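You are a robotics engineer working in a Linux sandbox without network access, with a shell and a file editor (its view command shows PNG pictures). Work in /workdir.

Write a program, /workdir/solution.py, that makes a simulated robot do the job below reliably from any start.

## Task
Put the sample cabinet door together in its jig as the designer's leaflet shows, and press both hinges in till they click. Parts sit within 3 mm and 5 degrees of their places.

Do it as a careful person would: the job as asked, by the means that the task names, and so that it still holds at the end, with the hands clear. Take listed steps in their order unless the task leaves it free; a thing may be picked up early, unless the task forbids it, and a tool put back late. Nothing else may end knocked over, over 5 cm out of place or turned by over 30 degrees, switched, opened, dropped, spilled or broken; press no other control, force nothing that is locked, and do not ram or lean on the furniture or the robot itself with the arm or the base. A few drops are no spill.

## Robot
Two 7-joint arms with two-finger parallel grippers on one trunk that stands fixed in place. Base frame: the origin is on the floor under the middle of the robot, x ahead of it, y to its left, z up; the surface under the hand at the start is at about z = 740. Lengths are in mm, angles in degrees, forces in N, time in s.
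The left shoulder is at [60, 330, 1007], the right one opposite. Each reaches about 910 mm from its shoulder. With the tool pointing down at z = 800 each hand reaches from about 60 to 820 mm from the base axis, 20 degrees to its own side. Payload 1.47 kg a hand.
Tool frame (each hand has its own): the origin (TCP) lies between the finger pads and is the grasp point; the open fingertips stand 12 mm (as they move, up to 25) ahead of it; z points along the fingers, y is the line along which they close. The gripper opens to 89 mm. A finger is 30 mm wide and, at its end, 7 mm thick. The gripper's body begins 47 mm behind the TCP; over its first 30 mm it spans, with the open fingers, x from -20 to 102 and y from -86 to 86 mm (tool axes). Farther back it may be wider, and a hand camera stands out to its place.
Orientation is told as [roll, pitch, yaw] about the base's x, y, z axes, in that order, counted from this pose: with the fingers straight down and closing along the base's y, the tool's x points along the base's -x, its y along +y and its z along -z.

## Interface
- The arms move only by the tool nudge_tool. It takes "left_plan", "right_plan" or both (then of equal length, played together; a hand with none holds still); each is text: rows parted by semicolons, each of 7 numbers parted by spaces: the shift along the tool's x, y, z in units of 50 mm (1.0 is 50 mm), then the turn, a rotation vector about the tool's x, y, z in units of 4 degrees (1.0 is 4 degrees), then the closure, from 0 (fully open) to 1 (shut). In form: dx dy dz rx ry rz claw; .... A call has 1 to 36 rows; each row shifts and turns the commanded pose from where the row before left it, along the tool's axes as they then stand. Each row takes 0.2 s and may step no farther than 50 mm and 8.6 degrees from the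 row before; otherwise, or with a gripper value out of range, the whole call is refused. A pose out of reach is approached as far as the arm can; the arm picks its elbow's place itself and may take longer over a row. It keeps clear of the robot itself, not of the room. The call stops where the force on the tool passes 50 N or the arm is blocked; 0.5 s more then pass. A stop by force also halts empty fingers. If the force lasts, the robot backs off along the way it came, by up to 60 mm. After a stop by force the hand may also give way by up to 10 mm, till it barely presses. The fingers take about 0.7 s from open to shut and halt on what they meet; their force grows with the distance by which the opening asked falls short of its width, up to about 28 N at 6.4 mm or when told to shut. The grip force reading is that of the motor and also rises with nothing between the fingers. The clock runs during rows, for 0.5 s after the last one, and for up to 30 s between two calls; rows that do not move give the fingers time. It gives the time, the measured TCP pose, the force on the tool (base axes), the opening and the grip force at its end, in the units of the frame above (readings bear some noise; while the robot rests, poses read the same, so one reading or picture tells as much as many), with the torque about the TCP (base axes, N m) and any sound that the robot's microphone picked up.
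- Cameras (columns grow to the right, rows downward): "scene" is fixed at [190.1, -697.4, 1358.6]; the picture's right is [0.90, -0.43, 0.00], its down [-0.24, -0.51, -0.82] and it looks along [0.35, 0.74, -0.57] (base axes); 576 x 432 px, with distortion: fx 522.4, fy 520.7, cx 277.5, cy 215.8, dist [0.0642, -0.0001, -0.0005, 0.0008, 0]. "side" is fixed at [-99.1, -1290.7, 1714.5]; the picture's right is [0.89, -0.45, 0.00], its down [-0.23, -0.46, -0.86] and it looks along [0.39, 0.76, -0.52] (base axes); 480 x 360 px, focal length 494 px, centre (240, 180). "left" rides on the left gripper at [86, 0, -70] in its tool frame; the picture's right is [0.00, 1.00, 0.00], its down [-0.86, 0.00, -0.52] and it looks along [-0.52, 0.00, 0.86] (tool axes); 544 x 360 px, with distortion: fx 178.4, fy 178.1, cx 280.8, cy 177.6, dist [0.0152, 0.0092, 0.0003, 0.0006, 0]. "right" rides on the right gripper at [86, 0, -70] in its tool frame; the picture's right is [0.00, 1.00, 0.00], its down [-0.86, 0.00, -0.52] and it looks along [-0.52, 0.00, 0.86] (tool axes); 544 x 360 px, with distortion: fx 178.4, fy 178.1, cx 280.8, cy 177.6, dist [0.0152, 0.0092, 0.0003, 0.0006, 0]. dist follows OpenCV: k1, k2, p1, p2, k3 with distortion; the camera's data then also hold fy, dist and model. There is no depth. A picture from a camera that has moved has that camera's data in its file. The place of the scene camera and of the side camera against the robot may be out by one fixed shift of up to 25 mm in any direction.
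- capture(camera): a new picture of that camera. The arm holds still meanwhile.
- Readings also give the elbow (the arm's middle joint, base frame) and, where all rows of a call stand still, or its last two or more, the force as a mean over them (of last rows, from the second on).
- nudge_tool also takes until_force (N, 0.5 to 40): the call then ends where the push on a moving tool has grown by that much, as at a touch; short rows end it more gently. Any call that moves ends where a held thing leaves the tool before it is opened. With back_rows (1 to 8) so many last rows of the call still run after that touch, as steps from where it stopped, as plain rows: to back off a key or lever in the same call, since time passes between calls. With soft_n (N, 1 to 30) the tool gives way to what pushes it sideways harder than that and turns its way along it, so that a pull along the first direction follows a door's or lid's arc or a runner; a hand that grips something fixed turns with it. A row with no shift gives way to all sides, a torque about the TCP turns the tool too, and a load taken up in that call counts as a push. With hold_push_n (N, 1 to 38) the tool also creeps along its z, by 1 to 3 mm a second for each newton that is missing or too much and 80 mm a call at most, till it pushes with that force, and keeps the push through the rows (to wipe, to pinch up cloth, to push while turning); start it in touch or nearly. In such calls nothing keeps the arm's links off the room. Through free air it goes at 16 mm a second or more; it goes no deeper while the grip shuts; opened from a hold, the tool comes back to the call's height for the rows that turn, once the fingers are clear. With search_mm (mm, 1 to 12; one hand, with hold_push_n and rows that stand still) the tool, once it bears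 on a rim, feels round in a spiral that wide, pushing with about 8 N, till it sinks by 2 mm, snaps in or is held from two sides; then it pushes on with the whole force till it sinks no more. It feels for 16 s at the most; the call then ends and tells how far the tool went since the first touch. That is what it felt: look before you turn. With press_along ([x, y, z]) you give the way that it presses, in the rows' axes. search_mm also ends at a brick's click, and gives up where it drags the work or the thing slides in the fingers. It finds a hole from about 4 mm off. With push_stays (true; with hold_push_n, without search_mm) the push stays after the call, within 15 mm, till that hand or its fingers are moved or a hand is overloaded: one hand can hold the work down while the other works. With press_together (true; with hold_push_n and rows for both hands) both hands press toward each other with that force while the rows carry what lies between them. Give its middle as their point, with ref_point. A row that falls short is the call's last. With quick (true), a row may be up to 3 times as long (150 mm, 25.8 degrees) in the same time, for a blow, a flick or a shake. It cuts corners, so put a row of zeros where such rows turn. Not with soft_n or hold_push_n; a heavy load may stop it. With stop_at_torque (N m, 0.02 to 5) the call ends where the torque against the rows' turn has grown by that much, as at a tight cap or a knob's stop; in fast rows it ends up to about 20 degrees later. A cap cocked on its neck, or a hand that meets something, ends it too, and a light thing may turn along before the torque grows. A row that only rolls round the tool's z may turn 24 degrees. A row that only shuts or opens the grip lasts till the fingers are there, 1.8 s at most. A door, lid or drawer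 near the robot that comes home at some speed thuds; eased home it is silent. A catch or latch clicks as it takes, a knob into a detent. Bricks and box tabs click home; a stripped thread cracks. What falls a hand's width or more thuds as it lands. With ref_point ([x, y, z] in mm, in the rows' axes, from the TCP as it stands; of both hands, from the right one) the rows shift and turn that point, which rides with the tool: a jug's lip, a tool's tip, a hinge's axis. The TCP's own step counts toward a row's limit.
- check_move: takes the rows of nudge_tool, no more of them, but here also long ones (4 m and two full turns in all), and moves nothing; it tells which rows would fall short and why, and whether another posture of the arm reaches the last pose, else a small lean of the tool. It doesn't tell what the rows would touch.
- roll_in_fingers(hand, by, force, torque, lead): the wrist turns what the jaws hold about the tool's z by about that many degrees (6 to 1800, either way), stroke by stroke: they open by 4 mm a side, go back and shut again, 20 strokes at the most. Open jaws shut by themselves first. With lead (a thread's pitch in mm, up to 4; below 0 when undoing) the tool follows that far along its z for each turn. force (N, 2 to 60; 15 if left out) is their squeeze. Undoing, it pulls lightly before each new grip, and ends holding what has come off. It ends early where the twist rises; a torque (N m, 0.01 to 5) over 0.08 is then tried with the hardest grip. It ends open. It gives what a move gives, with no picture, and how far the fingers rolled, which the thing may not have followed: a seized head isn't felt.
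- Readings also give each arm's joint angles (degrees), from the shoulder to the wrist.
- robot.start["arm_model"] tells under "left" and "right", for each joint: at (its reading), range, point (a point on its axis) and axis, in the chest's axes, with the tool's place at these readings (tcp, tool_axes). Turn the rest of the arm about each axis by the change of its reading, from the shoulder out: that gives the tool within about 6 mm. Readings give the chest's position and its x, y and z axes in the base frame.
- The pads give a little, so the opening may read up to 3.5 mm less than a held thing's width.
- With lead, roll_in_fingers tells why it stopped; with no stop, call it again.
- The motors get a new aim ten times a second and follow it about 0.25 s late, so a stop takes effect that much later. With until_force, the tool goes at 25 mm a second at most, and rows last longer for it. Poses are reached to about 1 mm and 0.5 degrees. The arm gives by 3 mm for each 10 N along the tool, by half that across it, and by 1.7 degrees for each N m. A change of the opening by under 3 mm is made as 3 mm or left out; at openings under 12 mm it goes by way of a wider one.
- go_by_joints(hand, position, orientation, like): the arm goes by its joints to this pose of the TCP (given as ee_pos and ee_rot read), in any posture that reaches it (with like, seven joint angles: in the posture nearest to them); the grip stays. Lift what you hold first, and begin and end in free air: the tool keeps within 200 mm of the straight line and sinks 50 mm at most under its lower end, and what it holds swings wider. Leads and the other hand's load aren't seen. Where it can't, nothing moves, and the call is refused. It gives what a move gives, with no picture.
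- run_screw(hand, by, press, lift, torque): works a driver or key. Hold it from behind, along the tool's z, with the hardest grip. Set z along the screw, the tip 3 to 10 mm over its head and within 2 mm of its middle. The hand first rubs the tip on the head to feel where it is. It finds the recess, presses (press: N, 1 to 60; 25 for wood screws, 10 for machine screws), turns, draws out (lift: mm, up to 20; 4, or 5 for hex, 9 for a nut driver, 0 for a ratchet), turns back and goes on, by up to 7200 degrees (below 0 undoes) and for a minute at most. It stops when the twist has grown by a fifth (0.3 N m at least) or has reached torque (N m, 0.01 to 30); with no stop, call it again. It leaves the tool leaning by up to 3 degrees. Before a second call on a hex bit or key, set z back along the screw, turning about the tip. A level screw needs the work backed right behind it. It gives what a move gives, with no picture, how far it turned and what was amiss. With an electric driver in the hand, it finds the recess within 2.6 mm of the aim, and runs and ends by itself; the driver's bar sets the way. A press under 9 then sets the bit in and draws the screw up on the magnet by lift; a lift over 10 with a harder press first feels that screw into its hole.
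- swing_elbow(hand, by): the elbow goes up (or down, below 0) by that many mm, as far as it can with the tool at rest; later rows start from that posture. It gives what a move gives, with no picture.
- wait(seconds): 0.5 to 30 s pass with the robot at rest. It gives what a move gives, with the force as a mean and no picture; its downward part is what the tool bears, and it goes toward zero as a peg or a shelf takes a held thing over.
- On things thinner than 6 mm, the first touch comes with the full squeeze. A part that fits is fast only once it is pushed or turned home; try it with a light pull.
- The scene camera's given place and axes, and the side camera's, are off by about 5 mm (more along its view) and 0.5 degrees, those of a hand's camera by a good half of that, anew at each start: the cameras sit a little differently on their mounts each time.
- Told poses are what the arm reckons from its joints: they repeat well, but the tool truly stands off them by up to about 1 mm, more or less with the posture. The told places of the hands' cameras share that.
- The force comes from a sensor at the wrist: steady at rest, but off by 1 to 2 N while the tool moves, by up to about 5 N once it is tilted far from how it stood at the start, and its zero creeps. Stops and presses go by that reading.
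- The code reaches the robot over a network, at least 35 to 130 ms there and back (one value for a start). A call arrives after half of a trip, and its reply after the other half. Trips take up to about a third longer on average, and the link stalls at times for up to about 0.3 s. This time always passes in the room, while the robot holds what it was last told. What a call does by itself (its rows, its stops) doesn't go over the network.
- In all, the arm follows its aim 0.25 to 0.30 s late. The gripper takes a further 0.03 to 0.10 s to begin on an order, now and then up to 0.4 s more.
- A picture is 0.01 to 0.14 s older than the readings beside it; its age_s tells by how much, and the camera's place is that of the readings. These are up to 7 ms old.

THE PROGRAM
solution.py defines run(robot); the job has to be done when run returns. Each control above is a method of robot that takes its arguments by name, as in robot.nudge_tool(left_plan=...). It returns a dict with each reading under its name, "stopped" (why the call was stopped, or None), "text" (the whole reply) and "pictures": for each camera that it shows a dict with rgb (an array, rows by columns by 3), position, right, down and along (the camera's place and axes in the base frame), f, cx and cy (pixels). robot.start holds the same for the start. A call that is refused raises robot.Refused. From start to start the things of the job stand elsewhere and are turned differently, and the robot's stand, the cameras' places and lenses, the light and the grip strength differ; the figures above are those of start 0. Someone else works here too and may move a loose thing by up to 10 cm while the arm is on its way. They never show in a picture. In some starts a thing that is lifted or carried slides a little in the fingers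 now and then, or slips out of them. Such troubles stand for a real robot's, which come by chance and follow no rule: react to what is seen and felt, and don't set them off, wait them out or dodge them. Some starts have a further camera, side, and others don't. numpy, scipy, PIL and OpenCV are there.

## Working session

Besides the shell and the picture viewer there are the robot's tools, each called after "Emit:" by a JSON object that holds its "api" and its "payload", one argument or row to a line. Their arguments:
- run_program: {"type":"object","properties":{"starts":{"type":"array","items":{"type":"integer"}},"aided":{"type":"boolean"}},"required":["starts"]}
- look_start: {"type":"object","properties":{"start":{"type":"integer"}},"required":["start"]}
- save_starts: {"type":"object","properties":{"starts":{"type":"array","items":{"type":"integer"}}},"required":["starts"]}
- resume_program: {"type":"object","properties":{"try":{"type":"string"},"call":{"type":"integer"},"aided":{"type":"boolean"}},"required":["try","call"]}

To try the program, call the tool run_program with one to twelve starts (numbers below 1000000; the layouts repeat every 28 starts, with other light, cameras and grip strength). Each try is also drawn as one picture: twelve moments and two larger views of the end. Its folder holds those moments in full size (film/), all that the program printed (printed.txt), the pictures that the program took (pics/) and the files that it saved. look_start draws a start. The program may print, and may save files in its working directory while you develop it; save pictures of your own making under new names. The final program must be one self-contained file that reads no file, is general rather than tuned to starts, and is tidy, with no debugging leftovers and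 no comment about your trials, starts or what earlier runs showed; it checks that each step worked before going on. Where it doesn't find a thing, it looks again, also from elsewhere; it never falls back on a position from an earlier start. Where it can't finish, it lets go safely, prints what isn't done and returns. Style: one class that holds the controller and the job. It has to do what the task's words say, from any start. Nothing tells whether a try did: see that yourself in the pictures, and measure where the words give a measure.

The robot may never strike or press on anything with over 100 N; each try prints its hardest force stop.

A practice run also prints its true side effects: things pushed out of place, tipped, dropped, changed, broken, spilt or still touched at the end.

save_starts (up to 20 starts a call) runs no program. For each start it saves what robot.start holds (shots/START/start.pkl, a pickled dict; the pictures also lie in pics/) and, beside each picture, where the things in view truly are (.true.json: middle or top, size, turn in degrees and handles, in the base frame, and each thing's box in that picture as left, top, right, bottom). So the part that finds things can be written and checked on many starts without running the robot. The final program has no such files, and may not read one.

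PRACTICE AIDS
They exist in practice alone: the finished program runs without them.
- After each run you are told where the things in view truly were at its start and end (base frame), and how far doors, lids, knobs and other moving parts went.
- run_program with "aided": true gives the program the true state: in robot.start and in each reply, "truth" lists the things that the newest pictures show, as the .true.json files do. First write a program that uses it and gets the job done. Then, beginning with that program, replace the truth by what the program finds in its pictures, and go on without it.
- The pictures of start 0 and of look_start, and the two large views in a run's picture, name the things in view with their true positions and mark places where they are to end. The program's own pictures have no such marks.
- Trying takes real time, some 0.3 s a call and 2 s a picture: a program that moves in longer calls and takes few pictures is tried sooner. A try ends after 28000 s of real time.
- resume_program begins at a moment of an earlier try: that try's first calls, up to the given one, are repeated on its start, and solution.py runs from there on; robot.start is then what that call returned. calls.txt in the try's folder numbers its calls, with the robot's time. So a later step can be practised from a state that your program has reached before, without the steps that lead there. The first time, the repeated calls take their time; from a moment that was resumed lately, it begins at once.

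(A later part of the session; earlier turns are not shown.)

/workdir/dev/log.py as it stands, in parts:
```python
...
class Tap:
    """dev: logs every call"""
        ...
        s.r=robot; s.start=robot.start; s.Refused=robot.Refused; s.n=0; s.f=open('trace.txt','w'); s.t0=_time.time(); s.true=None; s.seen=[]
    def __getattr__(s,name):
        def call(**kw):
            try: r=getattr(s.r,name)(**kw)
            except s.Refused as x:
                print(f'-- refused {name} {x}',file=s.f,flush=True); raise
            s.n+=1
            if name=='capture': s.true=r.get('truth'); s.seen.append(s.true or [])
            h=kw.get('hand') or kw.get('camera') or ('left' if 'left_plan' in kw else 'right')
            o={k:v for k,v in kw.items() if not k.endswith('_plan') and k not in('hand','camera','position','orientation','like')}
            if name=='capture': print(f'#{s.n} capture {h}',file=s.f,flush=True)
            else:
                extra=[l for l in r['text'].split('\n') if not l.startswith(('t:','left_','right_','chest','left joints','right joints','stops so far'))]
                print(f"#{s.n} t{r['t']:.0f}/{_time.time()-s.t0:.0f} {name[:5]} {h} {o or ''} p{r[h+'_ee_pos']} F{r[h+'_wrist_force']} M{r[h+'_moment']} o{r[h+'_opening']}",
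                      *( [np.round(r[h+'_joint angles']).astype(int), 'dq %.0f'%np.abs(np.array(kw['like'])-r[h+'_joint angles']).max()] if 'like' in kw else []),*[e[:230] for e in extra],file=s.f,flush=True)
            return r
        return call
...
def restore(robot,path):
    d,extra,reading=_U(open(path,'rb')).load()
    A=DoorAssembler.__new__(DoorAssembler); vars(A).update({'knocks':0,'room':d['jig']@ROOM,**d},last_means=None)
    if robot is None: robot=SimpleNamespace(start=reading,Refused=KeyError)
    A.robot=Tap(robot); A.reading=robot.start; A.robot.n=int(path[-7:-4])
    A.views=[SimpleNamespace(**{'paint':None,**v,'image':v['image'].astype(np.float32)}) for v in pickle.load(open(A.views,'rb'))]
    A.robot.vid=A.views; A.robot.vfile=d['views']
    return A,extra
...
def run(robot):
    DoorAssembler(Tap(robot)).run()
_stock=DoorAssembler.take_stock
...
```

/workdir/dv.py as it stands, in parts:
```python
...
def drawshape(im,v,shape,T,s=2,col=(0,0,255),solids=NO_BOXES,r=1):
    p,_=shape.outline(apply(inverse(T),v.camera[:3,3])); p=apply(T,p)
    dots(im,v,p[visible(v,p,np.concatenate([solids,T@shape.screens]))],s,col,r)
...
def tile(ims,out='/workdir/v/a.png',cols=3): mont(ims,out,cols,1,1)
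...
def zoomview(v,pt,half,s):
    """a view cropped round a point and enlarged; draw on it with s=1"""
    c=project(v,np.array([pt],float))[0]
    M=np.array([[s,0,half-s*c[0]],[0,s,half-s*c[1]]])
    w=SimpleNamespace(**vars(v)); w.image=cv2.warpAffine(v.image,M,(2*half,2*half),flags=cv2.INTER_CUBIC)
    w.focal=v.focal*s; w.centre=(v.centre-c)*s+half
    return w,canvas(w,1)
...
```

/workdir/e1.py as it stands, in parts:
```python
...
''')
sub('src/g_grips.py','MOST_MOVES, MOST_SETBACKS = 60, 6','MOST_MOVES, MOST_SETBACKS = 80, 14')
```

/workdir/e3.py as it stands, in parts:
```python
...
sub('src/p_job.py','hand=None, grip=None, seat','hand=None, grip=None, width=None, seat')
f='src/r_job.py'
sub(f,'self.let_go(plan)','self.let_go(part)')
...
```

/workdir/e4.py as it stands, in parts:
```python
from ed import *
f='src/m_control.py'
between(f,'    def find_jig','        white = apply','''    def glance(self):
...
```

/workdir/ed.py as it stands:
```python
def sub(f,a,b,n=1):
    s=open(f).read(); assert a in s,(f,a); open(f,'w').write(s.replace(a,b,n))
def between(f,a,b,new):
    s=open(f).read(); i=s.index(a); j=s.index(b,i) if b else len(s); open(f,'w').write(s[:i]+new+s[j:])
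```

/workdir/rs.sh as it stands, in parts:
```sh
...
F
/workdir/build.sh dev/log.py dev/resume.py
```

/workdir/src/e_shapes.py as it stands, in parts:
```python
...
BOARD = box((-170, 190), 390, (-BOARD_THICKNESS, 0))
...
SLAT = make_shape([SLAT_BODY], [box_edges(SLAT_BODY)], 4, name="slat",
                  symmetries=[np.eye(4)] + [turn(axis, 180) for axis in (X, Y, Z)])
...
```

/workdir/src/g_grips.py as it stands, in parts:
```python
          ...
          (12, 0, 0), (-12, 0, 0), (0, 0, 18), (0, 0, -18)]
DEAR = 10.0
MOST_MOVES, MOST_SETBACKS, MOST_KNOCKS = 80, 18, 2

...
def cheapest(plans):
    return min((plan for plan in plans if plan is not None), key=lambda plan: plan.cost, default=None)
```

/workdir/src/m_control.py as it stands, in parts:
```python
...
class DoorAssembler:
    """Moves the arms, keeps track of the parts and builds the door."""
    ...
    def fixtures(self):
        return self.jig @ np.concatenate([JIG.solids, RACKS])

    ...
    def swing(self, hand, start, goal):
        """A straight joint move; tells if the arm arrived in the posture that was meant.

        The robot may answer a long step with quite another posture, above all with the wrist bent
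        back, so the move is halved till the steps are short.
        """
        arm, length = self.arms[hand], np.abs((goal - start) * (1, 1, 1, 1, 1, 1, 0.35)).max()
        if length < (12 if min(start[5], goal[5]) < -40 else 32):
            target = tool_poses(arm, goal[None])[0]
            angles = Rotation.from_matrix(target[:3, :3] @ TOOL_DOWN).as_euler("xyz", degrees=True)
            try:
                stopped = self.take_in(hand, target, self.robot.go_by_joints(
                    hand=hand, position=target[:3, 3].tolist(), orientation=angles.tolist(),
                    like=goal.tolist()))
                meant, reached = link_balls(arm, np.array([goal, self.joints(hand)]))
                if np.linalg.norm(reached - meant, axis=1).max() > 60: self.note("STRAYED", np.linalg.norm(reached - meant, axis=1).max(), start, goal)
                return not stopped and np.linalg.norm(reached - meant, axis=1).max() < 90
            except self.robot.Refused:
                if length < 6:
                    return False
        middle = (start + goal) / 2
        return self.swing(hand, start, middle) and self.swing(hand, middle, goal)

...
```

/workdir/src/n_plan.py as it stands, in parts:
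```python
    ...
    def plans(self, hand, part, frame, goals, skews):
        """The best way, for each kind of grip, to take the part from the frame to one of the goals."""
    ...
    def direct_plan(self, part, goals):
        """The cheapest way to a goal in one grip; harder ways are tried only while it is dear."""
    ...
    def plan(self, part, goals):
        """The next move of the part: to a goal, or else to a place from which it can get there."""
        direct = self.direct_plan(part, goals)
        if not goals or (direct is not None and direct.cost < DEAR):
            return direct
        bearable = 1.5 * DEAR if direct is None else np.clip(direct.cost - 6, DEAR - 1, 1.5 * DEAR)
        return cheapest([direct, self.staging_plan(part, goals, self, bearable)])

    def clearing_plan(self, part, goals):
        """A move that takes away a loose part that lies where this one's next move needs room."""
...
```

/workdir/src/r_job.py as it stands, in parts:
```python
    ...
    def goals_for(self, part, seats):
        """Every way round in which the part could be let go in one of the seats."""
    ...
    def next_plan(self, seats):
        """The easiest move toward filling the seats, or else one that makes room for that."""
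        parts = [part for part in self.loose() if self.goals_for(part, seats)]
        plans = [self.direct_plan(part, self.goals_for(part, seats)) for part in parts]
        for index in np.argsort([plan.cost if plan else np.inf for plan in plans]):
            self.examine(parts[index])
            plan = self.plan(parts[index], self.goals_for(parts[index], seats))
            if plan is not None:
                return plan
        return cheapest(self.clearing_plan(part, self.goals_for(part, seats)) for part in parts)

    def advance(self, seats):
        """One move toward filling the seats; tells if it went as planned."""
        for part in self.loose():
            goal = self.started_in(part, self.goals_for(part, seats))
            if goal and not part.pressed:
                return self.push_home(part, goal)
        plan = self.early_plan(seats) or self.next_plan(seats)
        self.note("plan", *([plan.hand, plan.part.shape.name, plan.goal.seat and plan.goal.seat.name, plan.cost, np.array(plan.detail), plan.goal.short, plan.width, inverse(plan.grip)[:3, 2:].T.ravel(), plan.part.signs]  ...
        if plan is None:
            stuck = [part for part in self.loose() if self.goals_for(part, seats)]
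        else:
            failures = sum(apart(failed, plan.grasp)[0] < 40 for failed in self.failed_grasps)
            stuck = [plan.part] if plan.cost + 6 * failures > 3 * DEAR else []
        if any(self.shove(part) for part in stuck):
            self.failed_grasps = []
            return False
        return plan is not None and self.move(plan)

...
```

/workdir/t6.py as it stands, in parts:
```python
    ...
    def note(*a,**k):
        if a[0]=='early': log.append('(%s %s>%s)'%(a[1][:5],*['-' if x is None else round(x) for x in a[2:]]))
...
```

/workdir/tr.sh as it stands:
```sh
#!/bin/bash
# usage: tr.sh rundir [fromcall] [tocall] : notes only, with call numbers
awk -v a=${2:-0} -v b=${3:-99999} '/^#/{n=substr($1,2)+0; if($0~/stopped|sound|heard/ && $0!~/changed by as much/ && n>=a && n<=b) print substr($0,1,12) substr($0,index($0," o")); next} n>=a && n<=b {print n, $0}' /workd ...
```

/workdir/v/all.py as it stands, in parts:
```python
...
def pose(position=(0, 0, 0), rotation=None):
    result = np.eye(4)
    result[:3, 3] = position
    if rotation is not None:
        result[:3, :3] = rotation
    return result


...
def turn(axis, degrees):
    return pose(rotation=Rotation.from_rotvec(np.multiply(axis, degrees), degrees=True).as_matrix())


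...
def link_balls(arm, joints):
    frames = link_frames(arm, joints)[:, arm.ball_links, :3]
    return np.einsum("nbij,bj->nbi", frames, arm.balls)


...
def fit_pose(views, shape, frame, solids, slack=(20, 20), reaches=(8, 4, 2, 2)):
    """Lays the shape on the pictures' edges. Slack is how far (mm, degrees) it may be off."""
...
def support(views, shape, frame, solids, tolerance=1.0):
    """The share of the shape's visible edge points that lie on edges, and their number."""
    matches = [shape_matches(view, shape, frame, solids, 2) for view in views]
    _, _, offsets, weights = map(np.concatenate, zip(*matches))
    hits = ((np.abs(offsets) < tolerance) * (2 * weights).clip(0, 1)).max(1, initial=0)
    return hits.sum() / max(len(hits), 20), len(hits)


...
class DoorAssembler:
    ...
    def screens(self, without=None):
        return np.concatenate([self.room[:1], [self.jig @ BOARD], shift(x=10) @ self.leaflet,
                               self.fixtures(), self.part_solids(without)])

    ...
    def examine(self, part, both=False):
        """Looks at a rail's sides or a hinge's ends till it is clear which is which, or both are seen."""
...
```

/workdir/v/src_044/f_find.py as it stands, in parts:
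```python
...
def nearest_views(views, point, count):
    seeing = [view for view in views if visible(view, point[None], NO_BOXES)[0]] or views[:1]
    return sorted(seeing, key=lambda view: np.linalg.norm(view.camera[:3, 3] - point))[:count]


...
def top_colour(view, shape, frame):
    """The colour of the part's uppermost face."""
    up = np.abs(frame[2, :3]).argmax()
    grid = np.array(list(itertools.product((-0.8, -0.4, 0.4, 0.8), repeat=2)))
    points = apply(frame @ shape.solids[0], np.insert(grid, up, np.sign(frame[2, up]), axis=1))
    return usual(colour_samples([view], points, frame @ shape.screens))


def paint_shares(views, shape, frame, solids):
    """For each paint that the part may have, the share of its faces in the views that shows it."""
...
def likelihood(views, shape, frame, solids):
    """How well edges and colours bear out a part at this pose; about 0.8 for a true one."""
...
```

```bash
cd /workdir && python3 - <<'E'
from ed import *
sub('src/m_control.py','''                if np.linalg.norm(reached - meant, axis=1).max() > 60: self.note("STRAYED", np.linalg.norm(reached - meant, axis=1).max(), start, goal)
''','')
between('src/r_job.py','        plans = [self.direct_plan(part, self.goals_for(part, seats)) for part in parts]','    def advance(','''        plans = [self.direct_plan(part, self.goals_for(part, seats)) for part in parts]
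        for index in np.argsort([plan.cost if plan else np.inf for plan in plans]):
            self.examine(parts[index])
            plans[index] = self.plan(parts[index], self.goals_for(parts[index], seats))
            if plans[index] is not None and plans[index].cost < HOPELESS:
                return plans[index]
        return cheapest(plans + [self.clearing_plan(part, self.goals_for(part, seats)) for part in parts])

''')
sub('src/r_job.py','> 3 * DEAR else []','> HOPELESS else []')
sub('src/g_grips.py','DEAR = 10.0\n','''# The costs from which another way is looked for, and from which a part is shoved rather than taken.
DEAR, HOPELESS = 10.0, 30.0
''')
sub('dev/log.py',"""[np.round(r[h+'_joint angles']).astype(int), 'dq %.0f'%np.abs(np.array(kw['like'])-r[h+'_joint angles']).max()]""","""[np.round(r[h+'_joint angles']).astype(int), 'dq %.0f'%np.abs(np.array(kw['like'])-r[h+'_joint angles']).max(), 'db %.0f'%s.db(h,kw['like'],r[h+'_joint angles']), np.round(kw['like']).astype(int) if np.abs(np.array(kw['like'])-r[h+'_joint angles']).max()>15 else '']""")
sub('dev/log.py',"    def __getattr__(s,name):","    def db(s,h,a,b):\n        B=link_balls(s.A.arms[h],np.array([a,b],float)); return np.linalg.norm(B[0]-B[1],axis=1).max()\n    def __getattr__(s,name):")
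sub('dev/log.py',"    DoorAssembler(Tap(robot)).run()","    A=DoorAssembler(Tap(robot)); A.robot.A=A; A.run()")
sub('dev/log.py',"A.robot=Tap(robot); ","A.robot=Tap(robot); A.robot.A=A; ")
sub('dev/log.py',"print(f'-- refused {name} {x}',","print(f'-- refused {name} {x}',np.round(kw.get('like',0)),")
E
python3 t27.py; ./rs.sh 044_start56 488 "global MOST_SETBACKS; MOST_SETBACKS=8"
```

```text
left hinge stile 1.422968394057503 None [-160.  -245.    22.5] 40s
right slat 13.164903210801961 the teal slat of row 2 [  0.02  88.76 117.  ] 11s
none 37.704248666763306
2644 solution.py
```

Emit:
{"api": "resume_program", "payload": {
  "try": "044_start56",
  "call": 488,
  "aided": true
}}

```text
start 56: the program ran to its end; ended at 2684 s after 1115 calls; force stops 0; side effects: none; picture: runs/047_start56/film.png
truly, at the start (base frame, mm): end rail middle [760.0, -153.0, 760.0], turned 153.0 degrees; middle rail middle [749.0, -63.0, 760.0], turned 85.0 degrees; end rail middle [570.0, -304.0, 760.0], turned -171.0 degrees; beadboard slat middle [485.0, 330.0, 769.0], turned -90.0 degrees; beadboard slat middle [593.0, 330.0, 769.0], turned -90.0 degrees; beadboard slat middle [755.0, 330.0, 769.0], turned -90.0 degrees; beadboard slat middle [539.0, 330.0, 769.0], turned -90.0 degrees; beadboard slat middle [647.0, 330.0, 769.0], turned -90.0 degrees; beadboard slat middle [701.0, 330.0, 769.0], turned -90.0 degrees; hinge stile middle [480.0, -7.0, 771.0], turned -99.0 degrees; barrel hinge middle [677.0, -102.0, 756.0], turned -145.0 degrees; barrel hinge middle [662.0, -266.0, 756.0], turned 55.0 degrees; knob stile middle [600.0, 20.0, 771.0], turned -90.0 degrees; door kit board middle [625.0, 20.0, 756.0], turned -90.0 degrees
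truly, at the end (base frame, mm): end rail middle [610.0, 198.0, 847.0], turned -90.0 degrees; middle rail middle [611.0, 20.0, 847.0], turned -90.0 degrees; end rail middle [613.0, -158.0, 847.0], turned 90.0 degrees; beadboard slat middle [610.0, 107.0, 846.0], turned 91.0 degrees; beadboard slat middle [610.0, 108.0, 806.0], turned -89.0 degrees; beadboard slat middle [717.0, 155.0, 753.0], turned -75.0 degrees; beadboard slat middle [612.0, -68.0, 886.0], turned -90.0 degrees; beadboard slat middle [612.0, -70.0, 846.0], turned -90.0 degrees; beadboard slat middle [612.0, -68.0, 806.0], turned -89.0 degrees; hinge stile middle [452.0, -228.0, 771.0], turned -89.0 degrees; barrel hinge middle [674.0, -103.0, 756.0], turned -72.0 degrees; barrel hinge middle [661.0, -267.0, 756.0], turned -61.0 degrees
truly, parts that move: drink can ring pull turns from 0 (shut) to 100 (open) degrees: -0 at the start, -0 to -0 on the way, -0 at the end
['the teal slat of row 3']
```

```bash
cd /workdir; ls -d runs/047*; W=300 ./tr.sh 047_start56 | grep -v "feel\|press \|checkpoint\| pick \|grip[12]\|sight\|early" | cut -c1-230 | head -70
```

```text
runs/047_start56
 plan left hinge stile None 1.43 [1.16 0. 0.28] 0.00 22.00 [0. -0. -1. 0. 0. 16.86] [0. 0.]
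506 left 1.67
509 staged 1.00
509 plan right slat the teal slat of row 2 13.16 [5.13 1.21 6.83] 20 40.00 [-1. 0. 0. 23.19 36.5 0. ] [0.98 0. ]
593 left 54.62
603 SETBACK
656 jig moved [0.06 0.11 -0.17 -0. -0. -0. ] [0.79 0.79]
656 in seat the teal slat of row 2 0.49
656 stock [('hinge stile', ([455., -226., 772.]), ([0., 0.])), ('slat', ([539., 330., 768.]), ([0. , 5.01])), ('slat', ([667., 145., 765.]), ([2.68, 0.07])), ('slat', ([525., 152., 752.]), ([0.98, 0. ])), ('hinge', ([663., -268., 
656 stocked 12 4s
656 plan right slat the teal slat of row 2 12.73 [5.13 0.81 6.79] 20 40.00 [1. -0. 0. -23.19 -36.5 0. ] [0.98 0. ]
741 left 53.47
751 SETBACK
800 jig moved [-4.13 0.04 0.13 0. 0. 0.01] [0.78 0.78]
800 in seat the teal slat of row 2 0.44
800 stock [('hinge stile', ([453., -228., 772.]), ([0., 0.])), ('slat', ([533., 330., 768.]), ([0. , 5.87])), ('slat', ([662., 145., 765.]), ([3.6 , 0.09])), ('slat', ([525., 152., 752.]), ([0.97, 0. ])), ('hinge', ([661., -268., 
800 stocked 12 6s
800 plan left slat the teal slat of row 2 15.29 [6.51 2.03 6.76] 20 40.00 [-1. 0. -0. 22.79 -48.67 -0. ] [0.97 0. ]
908 left -0.49
930 pressed -0.13
930 plan left slat the cream slat of row 3 2.46 [2. 0. 0.47] 0 8.00 [-0. -0.17 -0.98 -0. 4.32 24.49] [0. 5.87]
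954 left 1.38
957 seated 0.84
957 plan
960 shove push slat [20.71 -77.27 0. ] left
963 SETBACK
1013 jig moved [0.14 -0.1 -0.03 -0. -0. -0. ] [0.79 0.79]
1013 in seat the teal slat of row 3 0.28
1013 stock [('hinge stile', ([453., -228., 772.]), ([0., 0.])), ('hinge', ([661., -268., 756.]), ([0., 0.])), ('hinge', ([675., -103., 756.]), ([0.4, 0. ]))]
1013 stocked 11 10s
1072 in seat the teal slat of row 3 0.28
1072 stock [('hinge stile', ([453., -228., 772.]), ([0., 0.])), ('slat', ([668., 145., 754.]), ([0.6, 0. ])), ('hinge', ([661., -268., 756.]), ([0., 0.])), ('hinge', ([674., -103., 756.]), ([0.4, 0. ]))]
1072 stocked 12 5s
1072 plan
1074 shove drag slat [53.13 14.24 0. ] left
1084 SETBACK
1132 jig moved [0.03 0.05 -0.03 0. 0. 0. ] [0.79 0.79]
1132 in seat the teal slat of row 3 0.13
1132 stock [('hinge stile', ([453., -228., 772.]), ([0., 0.])), ('hinge', ([661., -268., 756.]), ([0., 0.])), ('hinge', ([675., -103., 756.]), ([0.4, 0. ]))]
1132 stocked 11 12s
1192 in seat the teal slat of row 3 0.09
1192 stock [('hinge stile', ([453., -228., 772.]), ([0., 0.])), ('hinge', ([661., -268., 756.]), ([0., 0.])), ('hinge', ([675., -103., 756.]), ([0.4, 0. ]))]
1192 stocked 11 14s
1192 plan
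1192 SETBACK
1245 jig moved [-0.03 -0.05 0.02 0. -0. 0. ] [0.78 0.78]
1245 in seat the teal slat of row 3 0.16
1245 stock [('hinge stile', ([453., -228., 772.]), ([0., 0.])), ('hinge', ([661., -268., 756.]), ([0., 0.])), ('hinge', ([675., -103., 756.]), ([0.4, 0. ]))]
1245 stocked 11 10s
1299 in seat the teal slat of row 3 0.12
1299 stock [('hinge stile', ([453., -228., 772.]), ([0., 0.])), ('hinge', ([661., -268., 756.]), ([0., 0.])), ('hinge', ([675., -103., 756.]), ([0.4, 0. ]))]
1299 stocked 11 16s
1299 plan
1299 SETBACK
1344 jig moved [-0.09 0.09 0.16 0. 0. 0. ] [0.79 0.79]
1344 in seat the teal slat of row 3 0.00
1344 stock [('hinge stile', ([453., -228., 772.]), ([0., 0.])), ('hinge', ([661., -268., 756.]), ([0., 0.])), ('hinge', ([674., -103., 756.]), ([0.4, 0. ]))]
1344 stocked 11 11s
1401 in seat the teal slat of row 3 0.00
1401 stock [('hinge stile', ([453., -228., 772.]), ([0., 0.])), ('hinge', ([661., -268., 756.]), ([0., 0.])), ('hinge', ([674., -103., 756.]), ([0.4, 0. ]))]
1401 stocked 11 14s
1401 plan
1401 SETBACK
1448 jig moved [-0.1 -0.05 -0.04 -0. -0. -0. ] [0.79 0.79]
1448 in seat the teal slat of row 3 0.16
1448 stock [('hinge stile', ([453., -228., 772.]), ([0., 0.])), ('hinge', ([661., -268., 756.]), ([0., 0.])), ('hinge', ([674., -103., 756.]), ([0.4, 0. ]))]
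1448 stocked 11 11s
1505 in seat the teal slat of row 3 0.00
1505 stock [('hinge stile', ([453., -228., 772.]), ([0., 0.])), ('hinge', ([661., -268., 756.]), ([0., 0.])), ('hinge', ([674., -103., 756.]), ([0.4, 0. ]))]
1505 stocked 11 13s
```

```bash
cd /workdir && sed -n 300,364p src/f_find.py; sed -n 378,470p src/f_find.py; ls runs/047_start56/st*; sed -n 40,80p dv.py
```

```text
        gaps = np.linalg.norm(cloud[::1 + len(cloud) // 400, None] - cloud, axis=-1)
        gaps = gaps[((gaps < 25) @ merit ** 2).argmax()]
        near, far = cloud[gaps < 25], cloud[gaps < 1.6 * half.max()]
        outlines.sort(key=lambda seen: -votes_at(seen, near)[0].clip(0).sum()
                      / np.linalg.norm(seen.view.camera[:3, 3] - near.mean(0)))
        frame = best_cover(outlines[:8], shape, poses_through(near, far, half, random), solids, random)
        yield frame
        for roll in (0, 90, 30, 60, 120, 150):
            yield levelled(frame, half.argmax()) @ turn(half == half.max(), roll)
        merit = merit * (gaps > 15) * (box_distance(cloud, frame @ shape.solids[:1], 20) > 12)


def views_for(shape, views):
    """Brass glints too much for its edges to tell, so hinges are fitted to their silhouettes."""
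    if shape is not HINGE:
        return views
    masks = [cv2.morphologyEx(cv2.GaussianBlur(brassiness(view.image), (0, 0), 0.7), cv2.MORPH_CLOSE,
                              cv2.getStructuringElement(cv2.MORPH_ELLIPSE, (7, 7))) for view in views]
    return [SimpleNamespace(**{**vars(view), "image": np.dstack([100 * mask] * 3)})
            for view, mask in zip(views, masks)]


def patch_spots(view, mask, heights):
    """The points that each small patch of the mask would cover at each of the heights."""
    count, labels, stats, _ = cv2.connectedComponentsWithStats(mask.astype(np.uint8))
    for label in range(1, count):
        if 25 < stats[label, cv2.CC_STAT_AREA] < 6000:
            sights, eye = rays(view, np.argwhere(labels == label)[:, ::-1]), view.camera[:3, 3]
            for height in heights:
                spots = eye + sights * ((height - eye[2]) / sights[:, 2:].clip(max=-0.05))
                if np.ptp(spots, axis=0).max() < 70:
                    yield spots


def hinge_guesses(view, jig):
    """Poses of a hinge, lying or standing at likely heights, behind each brass patch."""
    for spots in patch_spots(view, view.image[..., 0] > 50, jig[2, 3] + np.array([-2, 7, 16, 27, 52])):
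        x, y = np.linalg.eigh(np.cov(spots[:, :2].T))[1][:, 1]
        for yaw in np.degrees(np.arctan2(y, x)) + np.array([0, -35, 35]):
            yield pose(spots.mean(0)) @ turn(Z, yaw) @ turn(Y, 90)
        yield pose(spots.mean(0))


def patch_guesses(views, shape, jig, solids):
    """Poses of such parts behind patches of their colour, those guessed most often first."""
    guesses, votes = [], []
    for view in views:
        for guess in hinge_guesses(view, jig) if shape is HINGE else face_guesses(view, shape):
            if could_rest(jig, shape, guess):
                alike = np.flatnonzero(same_place(shape, np.reshape(guesses, (-1, 4, 4)), guess, 6, 10))
                if len(alike):
                    votes[alike[0]] += 1
                else:
                    guesses.append(guess)
                    votes.append(1)
    if shape is HINGE:
        votes = [colour_match(views, shape, guess, solids) for guess in guesses]
    order = np.argsort(np.negative(votes), kind="stable")
    return [guesses[index] for index in order[:150 if shape is HINGE else 40]]


def upright_guesses(views, shape, jig, solids):
    """Poses of a slat in a rack, of a stile on its edge, or of a rail that stands on a tenon."""
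    if shape is SLAT:
        near = nearest_views(views, apply(jig, RACK_PLACES[3, :3, 3]), 6)

def holes_up(views, frame, solids):
    """The stile's pose slid and turned over till its two holes lie on those in the pictures."""
    frames = [frame @ turn(Y, over) @ shift(y=along) for over in (0, 180) for along in range(-60, 61, 3)]
    scores = [support(views, HOLES, guess, solids, 1.5)[0] for guess in frames]
    if max(scores) < 0.45:
        return min(frame, frame @ turn(Y, 180), key=lambda guess: guess[2, 2])
    return frames[np.argmax(scores)]


def same_place(shape, first, second, distance, angle):
    """Whether two poses of a part agree, half turns about its axes aside."""
    likeness = np.abs((first * second)[..., :3, 2 if shape is HINGE else 0:3].sum(-2)).min(-1)
    return ((np.linalg.norm((first - second)[..., :3, 3], axis=-1) < distance)
            & (likeness > np.cos(np.radians(angle))))


def top_colour(view, shape, frame):
    """The colour of the part's uppermost face."""
    up = np.abs(frame[2, :3]).argmax()
    grid = np.array(list(itertools.product((-0.8, -0.4, 0.4, 0.8), repeat=2)))
    points = apply(frame @ shape.solids[0], np.insert(grid, up, np.sign(frame[2, up]), axis=1))
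    return usual(colour_samples([view], points, frame @ shape.screens))


def paint_shares(views, shape, frame, solids):
    """For each paint that the part may have, the share of its faces in the views that shows it."""
    (samples, areas), seen, sizes = face_samples(shape.solids[0]), [], []
    points = apply(frame, samples)
    for view in views:
        seen.append(colours(view, project(view, points)))
        sizes.append(apparent_sizes(view, frame, samples, areas) * visible(view, points, solids))
    seen, sizes = np.concatenate(seen), np.sqrt(np.concatenate(sizes))
    return [likeness(seen, paint) @ sizes / (sizes.sum() + 10) for paint in PAINTS[shape.name]]


def colour_match(views, shape, frame, solids):
    """Between zero and one: how well the colours at this pose suit the part."""
    if shape is HINGE:
        core = apply(frame, [(x, y, z) for x, y in ((4, 0), (-4, 0), (0, 4), (0, -4))
                             for z in (-11, -5, 5, 11)])
        brass = colour_samples(views, core, solids)[:, 0] / 100
        return min(1, 1.3 * brass.sum() / max(len(brass), 8))
    share = max(paint_shares(views, shape, frame, solids))
    if shape is RAIL:
        tenons = colour_samples(views, apply(frame, list(itertools.product((-4, 4), (-7, 7), (-64, 64)))),
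                                np.concatenate([solids, frame @ shape.screens]))
        share = min(share, 0.2 + 1.3 * likeness(tenons, "wood").sum() / (len(tenons) + 1))
    return np.clip((share - 0.22) / 0.33, 0, 1)


def likelihood(views, shape, frame, solids):
    """How well edges and colours bear out a part at this pose; about 0.8 for a true one."""
    edges = support(views, shape, frame, solids, 1.5 if shape is HINGE else 1.0)[0]
    if shape is SLAT:
        ends, count = support(views, SLAT_ENDS, frame, solids, 1.5)
        edges = min(edges, 0.25 + ends + 10 / (count + 10))
    return edges * colour_match(views, shape, frame, solids)


def polished(views, shape, frame, solids):
    """The likeliest of the fits near this one, which may have caught on a groove or a shadow."""
    half = box_parts(shape.solids[0])[2]
    long, near = half == half.max(), nearest_views(views, frame[:3, 3], 6)
    steps = [turn(long, roll) for roll in (-28, -14, 14, 28)] + [
        pose(aside * axis) for axis in np.eye(3)[~long] for aside in (-5, 5)] + [
        pose(along * long) for along in (-36, -24, -12, 12, 24, 36)]
    score = likelihood(views, shape, frame, solids)
    while shape.name in (RAIL.name, SLAT.name) and LIKELY - 0.05 < score < 0.8:
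        fits = [fit_pose(near, shape, frame @ step, solids, (6, 8), (4, 3, 2, 2)) for step in steps]
        scores = [likelihood(views, shape, fit, solids) for fit in fits]
        if max(scores) < score + 0.03:
            break
        frame, score = fits[np.argmax(scores)], max(scores)
    return frame, score


def find_parts(views, shape, count, jig, solids, expected=()):
    """Up to so many poses at which the views show such parts, clear of the solids."""
    core = box_skin(shape.solids[:1] @ box(0.5, 0.6, 0.6), 10)
    views, found, doubtful = views_for(shape, views), [], []

    def others():
        return np.concatenate([solids] + [other @ shape.solids for other in found])

    def free(frame, sunk=0):
        return (len(found) < count and could_rest(jig, shape, frame)
                and box_distance(apply(frame, core), others(), 5).min() > -sunk)

    def weigh(guess, slack, reaches, enough=SURE):
        if not free(guess, 8):
            return False
        near = nearest_views(views, guess[:3, 3], 6)
runs/047_start56/st1013.pkl
runs/047_start56/st1072.pkl
runs/047_start56/st1132.pkl
runs/047_start56/st1192.pkl
runs/047_start56/st1245.pkl
runs/047_start56/st1299.pkl
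runs/047_start56/st1344.pkl
runs/047_start56/st1401.pkl
runs/047_start56/st1448.pkl
runs/047_start56/st1505.pkl
runs/047_start56/st1550.pkl
runs/047_start56/st1601.pkl
runs/047_start56/st656.pkl
runs/047_start56/st800.pkl
        def pts(b):
            E=samp(b)[1]
            return apply(J,np.concatenate([e[0]+((np.arange(c)+1.5)/(c+2))[:,None]*(e[1]-e[0]) for e,c in zip(E,cnt)]))
        T=np.concatenate([np.tile(unit(e[1]-e[0]),(c,1)) for e,c in zip(E,cnt)])@J[:3,:3].T
        P=pts(b); D=np.stack([(pts(b+0.01*np.eye(6)[k])-P)/0.01 for k in free],-1)
        rows=[]
        for v in V:
            m=visible(v,P,np.concatenate([solids,[J@B]]))
            if m.sum()<3: continue
            sl,o,w=edge_matches(v,P[m],T[m],reach)
            rows.append((np.einsum('ni,nik->nk',sl,D[m]),o,w))
        A,o,w=map(np.concatenate,zip(*rows))
        b[list(free)]+=robust_step(A,o,w,reach/2,np.zeros(len(free)),np.full(len(free),10.))
    return b
class Fake:
    class Refused(Exception): pass
    def __init__(s,n): s.start=pickle.load(open(f'/workdir/shots/{n}/start.pkl','rb'))
def truejig(s):
    K=[t for t in things(s%28) if t['name']=='knob stile'][0]['centre']; return shift(K[0]+15,K[1],749)
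import os
def dataset(s):
    c=f'/workdir/v/cache{s}.pkl'
    V=loadviews(sorted(glob.glob(f'/workdir/runs/0[01][089]_start{s}/views.pkl'))[-1])
    if not os.path.exists(c):
        for v in V: v.camera=v.tool@CAMERA_MOUNT
        pickle.dump(calibrate(V,JIG,truejig(s),NO_BOXES),open(c,'wb'))
    J,C=pickle.load(open(c,'rb'))
    for v in V: v.camera=v.tool@C[v.hand]
    return V,J,C
def truepose(t):
    return pose(t['centre'])@turn(Z,t['yaw'])
def zoomview(v,pt,half,s):
    """a view cropped round a point and enlarged; draw on it with s=1"""
    c=project(v,np.array([pt],float))[0]
    M=np.array([[s,0,half-s*c[0]],[0,s,half-s*c[1]]])
    w=SimpleNamespace(**vars(v)); w.image=cv2.warpAffine(v.image,M,(2*half,2*half),flags=cv2.INTER_CUBIC)
    w.focal=v.focal*s; w.centre=(v.centre-c)*s+half
    return w,canvas(w,1)
def balanced(s):
    R=sorted(glob.glob(f'/workdir/runs/0[01][09]_start{s}/cal.pkl'))
    if R:
```

```bash
cd /workdir && sed -n 470,505p src/f_find.py; grep -n "def likeness" -A22 src/*.py | cut -d- -f3- | cut -c1-130; grep -n "def face_guesses" -A42 src/f_find.py | cut -d- -f2-; cat > t28.py <<'E'
exec(open('dv.py').read())
A,_=restore(None,'runs/047_start56/st1192.pkl')
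T=pose((717,155,753))@turn(Z,15)@turn(Y,90)
V=nearest_views(A.views,T[:3,3],9); S=A.screens()
S=np.concatenate([A.room[:1],[A.jig@BOARD],A.leaflet,A.fixtures()]+[p.pose@p.shape.solids for p in A.parts if p.seat])
F=fit_pose(V[:6],SLAT,T,S,(6,8),(6,4,3,2,2)); print(F[:3,3],likelihood(A.views,SLAT,F,S),support(A.views,SLAT,F,S),paint_shares(A.views,SLAT,F,S))
ims=[]
for v in V:
    w,im=zoomview(v,T[:3,3],170,2.2); drawshape(im,w,SLAT,F,1,solids=S,r=0); ims.append(im); print(v.hand,top_colour(v,SLAT,F),paint_shares([v],SLAT,F,S))
tile(ims)
E
python3 t28.py
```

```text
        near = nearest_views(views, guess[:3, 3], 6)
        frame = fit_pose(near, shape, guess, others(), slack, reaches)
        if shape is STILE and free(frame):
            frame = holes_up(near, frame, others())
        frame = fit_pose(near, shape, frame, others(), np.divide(slack, 2), (2, 2))
        frame, score = polished(views, shape, frame, others()) if free(frame) else (frame, 0)
        if not free(frame):
            return False
        if score > enough:
            found.append(frame)
        elif score > LIKELY:
            doubtful.append((score, frame))
        return score > enough

    for guess in expected:
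        weigh(guess, (1, 0.5), (2,), (LIKELY + SURE) / 2)
    sources = {"hinge": [patch_guesses], "slat": [upright_guesses], "rail": [patch_guesses, upright_guesses],
               "hinge stile": [upright_guesses, patch_guesses]}
    for source in sources[shape.name]:
        for guess in source(views, shape, jig, others()) if len(found) < count else ():
            weigh(guess, (12, 12), (4, 3) if shape is SLAT or shape is HINGE else (7, 4, 3))
    for paint in PAINTS.get(shape.name, ()):
        while len(found) < count and any(weigh(guess, (8, 10), (4, 3) if shape is SLAT else (7, 4, 3))
                                         for guess in silhouette_guesses(views, shape, paint, jig, others())):
            pass
    for _, frame in sorted(doubtful, key=lambda fit: -fit[0]):
        if free(frame):
            found.append(frame)
    return found


def groove_signs(view, frame, solids):
    """For the rail's sides at -y and +y: above zero if the view shows a groove, below if none.

    A groove shows as a dark band on the side and as a dark notch in the shoulders.
    """
src/f_find.py:188:def likeness(colour, material):
    """Between zero and one: how well the material suits the colours, against the best suited."""
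    red, green, blue = np.moveaxis(np.log(colour.clip(0) + 8), -1, 0)
    features = np.stack([green, red - blue - 0.27 * (5.35 - green), green - 0.65 * red - 0.35 * blue], -1)
    misfits = {name: (((features - mean) / spread) ** 2).sum(-1)
               for name, (mean, spread) in MATERIALS.items()}
    best = np.min(list(misfits.values()), 0).clip(max=16)
    return (1.5 * np.exp(0.3 * (best - misfits[material]))).clip(0, 1)


def silhouettes(views, material, solids):
    """What the views, at half size, say of a thing of that material in front of the solids.

    A pixel votes for it where it shows the material on a solid of another colour, and against
    it where it does not show the material. The solids begin with the board, the table and the
    two boxes of the leaflet, whose drawings have no vote.
    """
    results, shares = [], np.zeros((2, len(solids) + 1))
    for view in views:
        image = cv2.GaussianBlur(view.image, (0, 0), 1)[::2, ::2]
        pixels = 2 * np.stack(np.meshgrid(*map(np.arange, image.shape[1::-1])), -1)
        depths, hits = first_hits(view.camera[:3, 3], rays(view, pixels),
                                  np.concatenate([solids, shrunk(view.gripper, -1.5)]))
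162:def face_guesses(view, shape):
    """Poses of the shape that would show one of its long faces as a white patch."""
    half = box_parts(shape.solids[0])[2]
    thin, wide, long = np.argsort(half)
    for corners, (across, deep), start in itertools.product(
            white_quads(view), ((wide, thin), (thin, wide)), (0, 1)):
        face = np.array([(-1, -1, 0), (1, -1, 0), (1, 1, 0), (-1, 1, 0)]) * half[[across, long, deep]]
        axes = np.eye(3)[[across, long]]
        _, turns, shifts, errors = cv2.solvePnPGeneric(
            face, np.roll(corners, start, 0), np.eye(3), None, flags=cv2.SOLVEPNP_IPPE)
        for rotation, position, error in zip(turns, shifts, errors):
            if error[0] * view.focal[0] < 1.5:
                found = pose(position[:, 0], cv2.Rodrigues(rotation)[0])
                behind = np.sign(found[:3, 2] @ found[:3, 3]) * half[deep]
                found = (view.camera @ found @ shift(z=behind)
                         @ pose(rotation=np.r_[axes, [np.cross(*axes)]]))
                yield found
                yield levelled(found, long)


def levelled(frame, axis):
    """The pose rolled about one of its axes until the next one lies level or upright."""
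    first, second = frame[2, (axis + 1) % 3], frame[2, (axis + 2) % 3]
    return frame @ turn(np.eye(3)[axis], (np.degrees(np.arctan2(second, first)) + 45) % 90 - 45)


def likeness(colour, material):
    """Between zero and one: how well the material suits the colours, against the best suited."""
    red, green, blue = np.moveaxis(np.log(colour.clip(0) + 8), -1, 0)
    features = np.stack([green, red - blue - 0.27 * (5.35 - green), green - 0.65 * red - 0.35 * blue], -1)
    misfits = {name: (((features - mean) / spread) ** 2).sum(-1)
               for name, (mean, spread) in MATERIALS.items()}
    best = np.min(list(misfits.values()), 0).clip(max=16)
    return (1.5 * np.exp(0.3 * (best - misfits[material]))).clip(0, 1)


def silhouettes(views, material, solids):
    """What the views, at half size, say of a thing of that material in front of the solids.

    A pixel votes for it where it shows the material on a solid of another colour, and against
    it where it does not show the material. The solids begin with the board, the table and the
    two boxes of the leaflet, whose drawings have no vote.
    """
[718.12 156.67 751.47] 0.8961324824939875 (0.8961324824939875, 1272) [0.6539613738095661, 0.003637654978404564]
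left [ 59.16 122.1  126.33] [0.9198906327578688, 4.62488026096002e-06]
left [151.06 173.84 177.59] [0.04345700967217214, 0.0119673105352609]
left [124.94 158.51 161.55] [0.25744465982091586, 0.0013097239087333816]
right [ 50.6  123.94 127.36] [0.9449937042165568, 1.9345561396926025e-89]
left [ 69.75 127.86 132.53] [0.7504031356490737, 0.0001554560265390574]
left [ 86.26 133.24 135.86] [0.5568843576801773, 4.35265961128814e-06]
left [132.49 130.3  128.43] [0.7495878001894379, 0.025504041864231365]
left [ 8.17 44.34 50.96] [0.0, 0.0]
right [ 40.88 105.88 110.51] [0.959889468095259, 4.842585642762017e-50]
```

View /workdir/v/a.png

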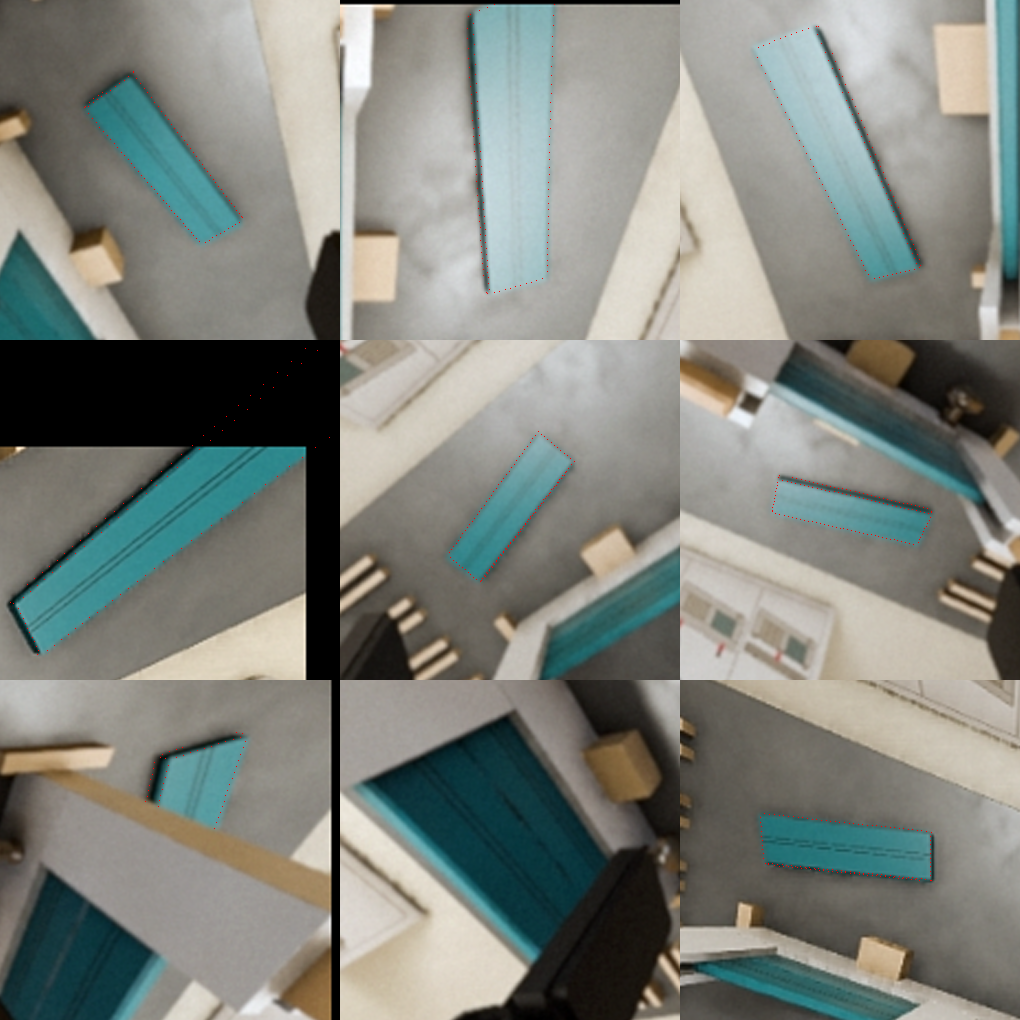

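```bash
cd /workdir && grep -n "^MATERIALS" -B3 -A14 src/*.py | cut -d: -f2- | cut -c1-150; sed -n 205,298p src/f_find.py; grep -n "likeness(" src/*.py | cut -c1-140; ls t*.py; head -30 t14.py
```

```text
src/f_find.py-7-WOOD = 1.5
src/f_find.py-8-# Each material's brightness, its warmth beyond that of white in the same shade and its hue, and
src/f_find.py-9-# how far these spread.
10:MATERIALS = {"board": ((4.35, -0.21, 0.002), (0.45, 0.08, 0.014)),
 ((4.95, -0.08, 0.003), (0.13, 0.05, 0.012)),
 ((5.0, 0.13, 0.007), (0.2, 0.045, 0.009)),
 ((4.95, -0.015, -0.005), (0.35, 0.045, 0.009)),
 ((4.8, 0.2, 0.02), (0.38, 0.075, 0.015)),
 ((4.5, 0.43, 0.01), (0.5, 0.12, 0.022)),
 ((3.9, -1.15, 0.5), (0.5, 0.25, 0.1))}
 ("teal", "cream"), "rail": ("white",), "hinge stile": ("white",)}
src/f_find.py-18-
src/f_find.py-19-

src/f_find.py-21-    """Poses, best first, at which a plan of the views measures high on the box and low round it."""
src/f_find.py-22-    x_range, y_range = (0, 1200), (-800, 800)
src/f_find.py-23-    total = count = 0

    results, shares = [], np.zeros((2, len(solids) + 1))
    for view in views:
        image = cv2.GaussianBlur(view.image, (0, 0), 1)[::2, ::2]
        pixels = 2 * np.stack(np.meshgrid(*map(np.arange, image.shape[1::-1])), -1)
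        depths, hits = first_hits(view.camera[:3, 3], rays(view, pixels),
                                  np.concatenate([solids, shrunk(view.gripper, -1.5)]))
        own, hits = likeness(image, material), np.minimum(hits, len(solids))
        shares += [np.bincount(hits, values.ravel(), len(solids) + 1) for values in (own, own >= 0)]
        results.append(SimpleNamespace(view=view, own=own, hits=hits.reshape(own.shape),
                                       depths=depths.reshape(own.shape),
                                       blue=np.log(image[..., 2].clip(0) + 8)))
    foreign = (1.3 - 3 * shares[0] / (shares[1] + 1)).clip(0, 1)
    foreign[[0, 2, 3, -1]] = 1, 0, 0, 0
    for seen in results:
        news, table = foreign[seen.hits], seen.hits == 1
        if table.any():
            paler = seen.blue[table] - np.percentile(seen.blue[table], 65)
            news[table] = np.maximum(news[table] * (material == "teal"), (paler / 0.08 - 1.2).clip(0, 1))
        seen.votes = seen.own * cv2.erode(news, np.ones((3, 3))) - 0.8 * (1 - seen.own)
    return results


def votes_at(seen, points):
    """The silhouette's votes on the points, and which of them it shows."""
    size = np.array(seen.votes.shape[::-1])
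    pixels = (project(seen.view, points) / 2 + 0.5).astype(int)
    column, row = np.moveaxis(pixels.clip(0, size - 1), -1, 0)
    distances = np.linalg.norm(points - seen.view.camera[:3, 3], axis=-1)
    shown = ((pixels > 0) & (pixels < size)).all(-1) & (distances < seen.depths[row, column] + 1)
    return shown * seen.votes[row, column], shown


def face_samples(solid):
    """Points on the faces of a box, and the outward area that each stands for."""
    half, points, areas = box_parts(solid)[2], [], []
    for normal in np.r_[np.eye(3), -np.eye(3)]:
        counts = np.where(normal, 1, np.ceil(half / 6.5).clip(2, 12).astype(int))
        ticks = [(2 * np.arange(count) + 1) / count - 1 for count in counts]
        grid = np.array(list(itertools.product(*ticks)))
        points.append(apply(solid, grid + normal))
        areas.append(np.tile(4 * half.prod() * normal / half / len(grid), (len(grid), 1)))
    return np.concatenate(points), np.concatenate(areas)


def apparent_sizes(view, frames, samples, areas):
    """How many pixels each face sample of a part at these poses covers."""
    sights = apply(inverse(frames), view.camera[:3, 3])[..., None, :] - samples
    return (sights * areas).sum(-1).clip(0) / (sights ** 2).sum(-1) ** 1.5 * view.focal[0] ** 2


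def poses_through(near, far, half, random, count=1200):
    """Random poses of a box whose length runs from one of the near points to one of the far."""
    first, second = (points[random.integers(len(points), size=count)] for points in (near, far))
    along = unit(second - first + random.normal(0, 2, first.shape))
    level = random.random((count, 1)) < 0.4
    across = unit(np.cross(along, np.where(level, Z, random.normal(size=along.shape))))
    across = np.where(random.random((count, 1)) < 0.5, across, np.cross(along, across))
    frames = np.tile(np.eye(4), (count, 1, 1))
    frames[:, :3, :3] = np.roll(np.stack([along, across, np.cross(along, across)], -1), half.argmax(), -1)
    frames[:, :3, 3] = (first + second) / 2 + along * half.max() * random.uniform(-0.4, 0.4, (count, 1))
    return frames


def best_cover(outlines, shape, frames, solids, random, count=300):
    """Breeds from these poses the one that covers most votes without sinking into the solids."""
    half, (samples, areas) = box_parts(shape.solids[0])[2], face_samples(shape.solids[0])
    long, skin = half == half.max(), box_skin(shrunk(shape.solids[:1], 1), 25)
    scale = np.r_[0.6 + long, 0.8 / half.max() + 0.8 * long / np.median(half)]
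    for spread in (8, 6, 4.5, 3.5, 2.5, 2, 1.5, 1, 0):
        points = apply(frames, samples)
        shaded = -0.3 - 0.5 * (frames[:, 2, :3] @ unit(areas).T).clip(0)
        votes = sum((apparent_sizes(seen.view, frames, samples, areas)
                     * votes_at(seen, points)[0].clip(shaded)).sum(1) for seen in outlines)
        sunk = -box_distance(apply(frames, skin), solids, 1.0).min(1).clip(max=0)
        frames = frames[np.argsort(0.03 * sunk * abs(votes.max()) - votes)[:int(3 + 3 * spread)]]
        noise = random.normal(0, spread, (count, 6)) * random.uniform(0.2, 1, (count, 1)) * scale
        steps = np.tile(np.eye(4), (count, 1, 1))
        steps[:, :3, 3], steps[:, :3, :3] = noise[:, :3], Rotation.from_rotvec(noise[:, 3:]).as_matrix()
        frames = np.concatenate([frames, frames[random.integers(len(frames), size=count)] @ steps])
    return frames[0]


def silhouette_guesses(views, shape, material, jig, solids):
    """Poses of the part in the spaces that all the views show in its material's colour."""
    random, half = np.random.default_rng(len(solids)), box_parts(shape.solids[0])[2]
    outlines = silhouettes(views, material, solids)
    cloud = apply(jig, np.r_[random.uniform((-250, -500, -9), (300, 500, 70), (90000, 3)),
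                             random.uniform((-250, -500, 70), (300, 500, 140), (30000, 3)),
                             random.uniform((-50, -230, 140), (50, 230, 240), (6000, 3))])
    votes, shown = np.sum([votes_at(seen, cloud) for seen in outlines], 0)
    merit = votes / (shown + 2)
    for _ in range(7):
        cloud, merit = cloud[merit > 0.25], merit[merit > 0.25]
        if len(cloud) < 8:
src/f_find.py:188:def likeness(colour, material):
src/f_find.py:211:        own, hits = likeness(image, material), np.minimum(hits, len(solids))
src/f_find.py:411:    return [likeness(seen, paint) @ sizes / (sizes.sum() + 10) for paint in PAINTS[shape.name]]
src/f_find.py:425:        share = min(share, 0.2 + 1.3 * likeness(tenons, "wood").sum() / (len(tenons) + 1))
t1.py
t10.py
t11.py
t12.py
t13.py
t14.py
t2.py
t20.py
t21.py
t22.py
t23.py
t24.py
t25.py
t26.py
t27.py
t28.py
t3.py
t4.py
t5.py
t6.py
t7.py
t8.py
t9.py
truth.py
exec(open('dv.py').read())
def picview(f):
    d=json.load(open(f[:-4]+'.json')); d['rgb']=cv2.imread(f)[...,::-1]
    cam=pose(d['position'],np.c_[d['right'],d['down'],d['along']])
    return make_view(d,'left',cam@inverse(CAMERA_MOUNT),CAMERA_MOUNT,88)
def group(run,a,b): return [picview(f) for f in sorted(glob.glob(f'runs/{run}/pics/*.png')) if a<=int(os.path.basename(f).split('_')[0])<=b and ('left' in f or 'right' in f)]
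if __name__=='__main__':
    ims=[]
    for a,b in ((420,446),(460,498),(515,545)):
        V=group('039_start105',a,b); J=find_board(V) if a>450 else shift(615,70,749)
        J=fit_pose(V,JIG,J,NO_BOXES,((10, 10, 0.5), (0.05, 0.05, 2))); print(a,J[:3,3],np.degrees(np.arctan2(J[1,0],J[0,0])),support(V,JIG,J,NO_BOXES))
    mont([f'runs/039_start105/pics/{n}.png' for n in ('446_left','486_left','498_left','472_right','515_left','524_left')],'v/a.png',3,1,1)
```

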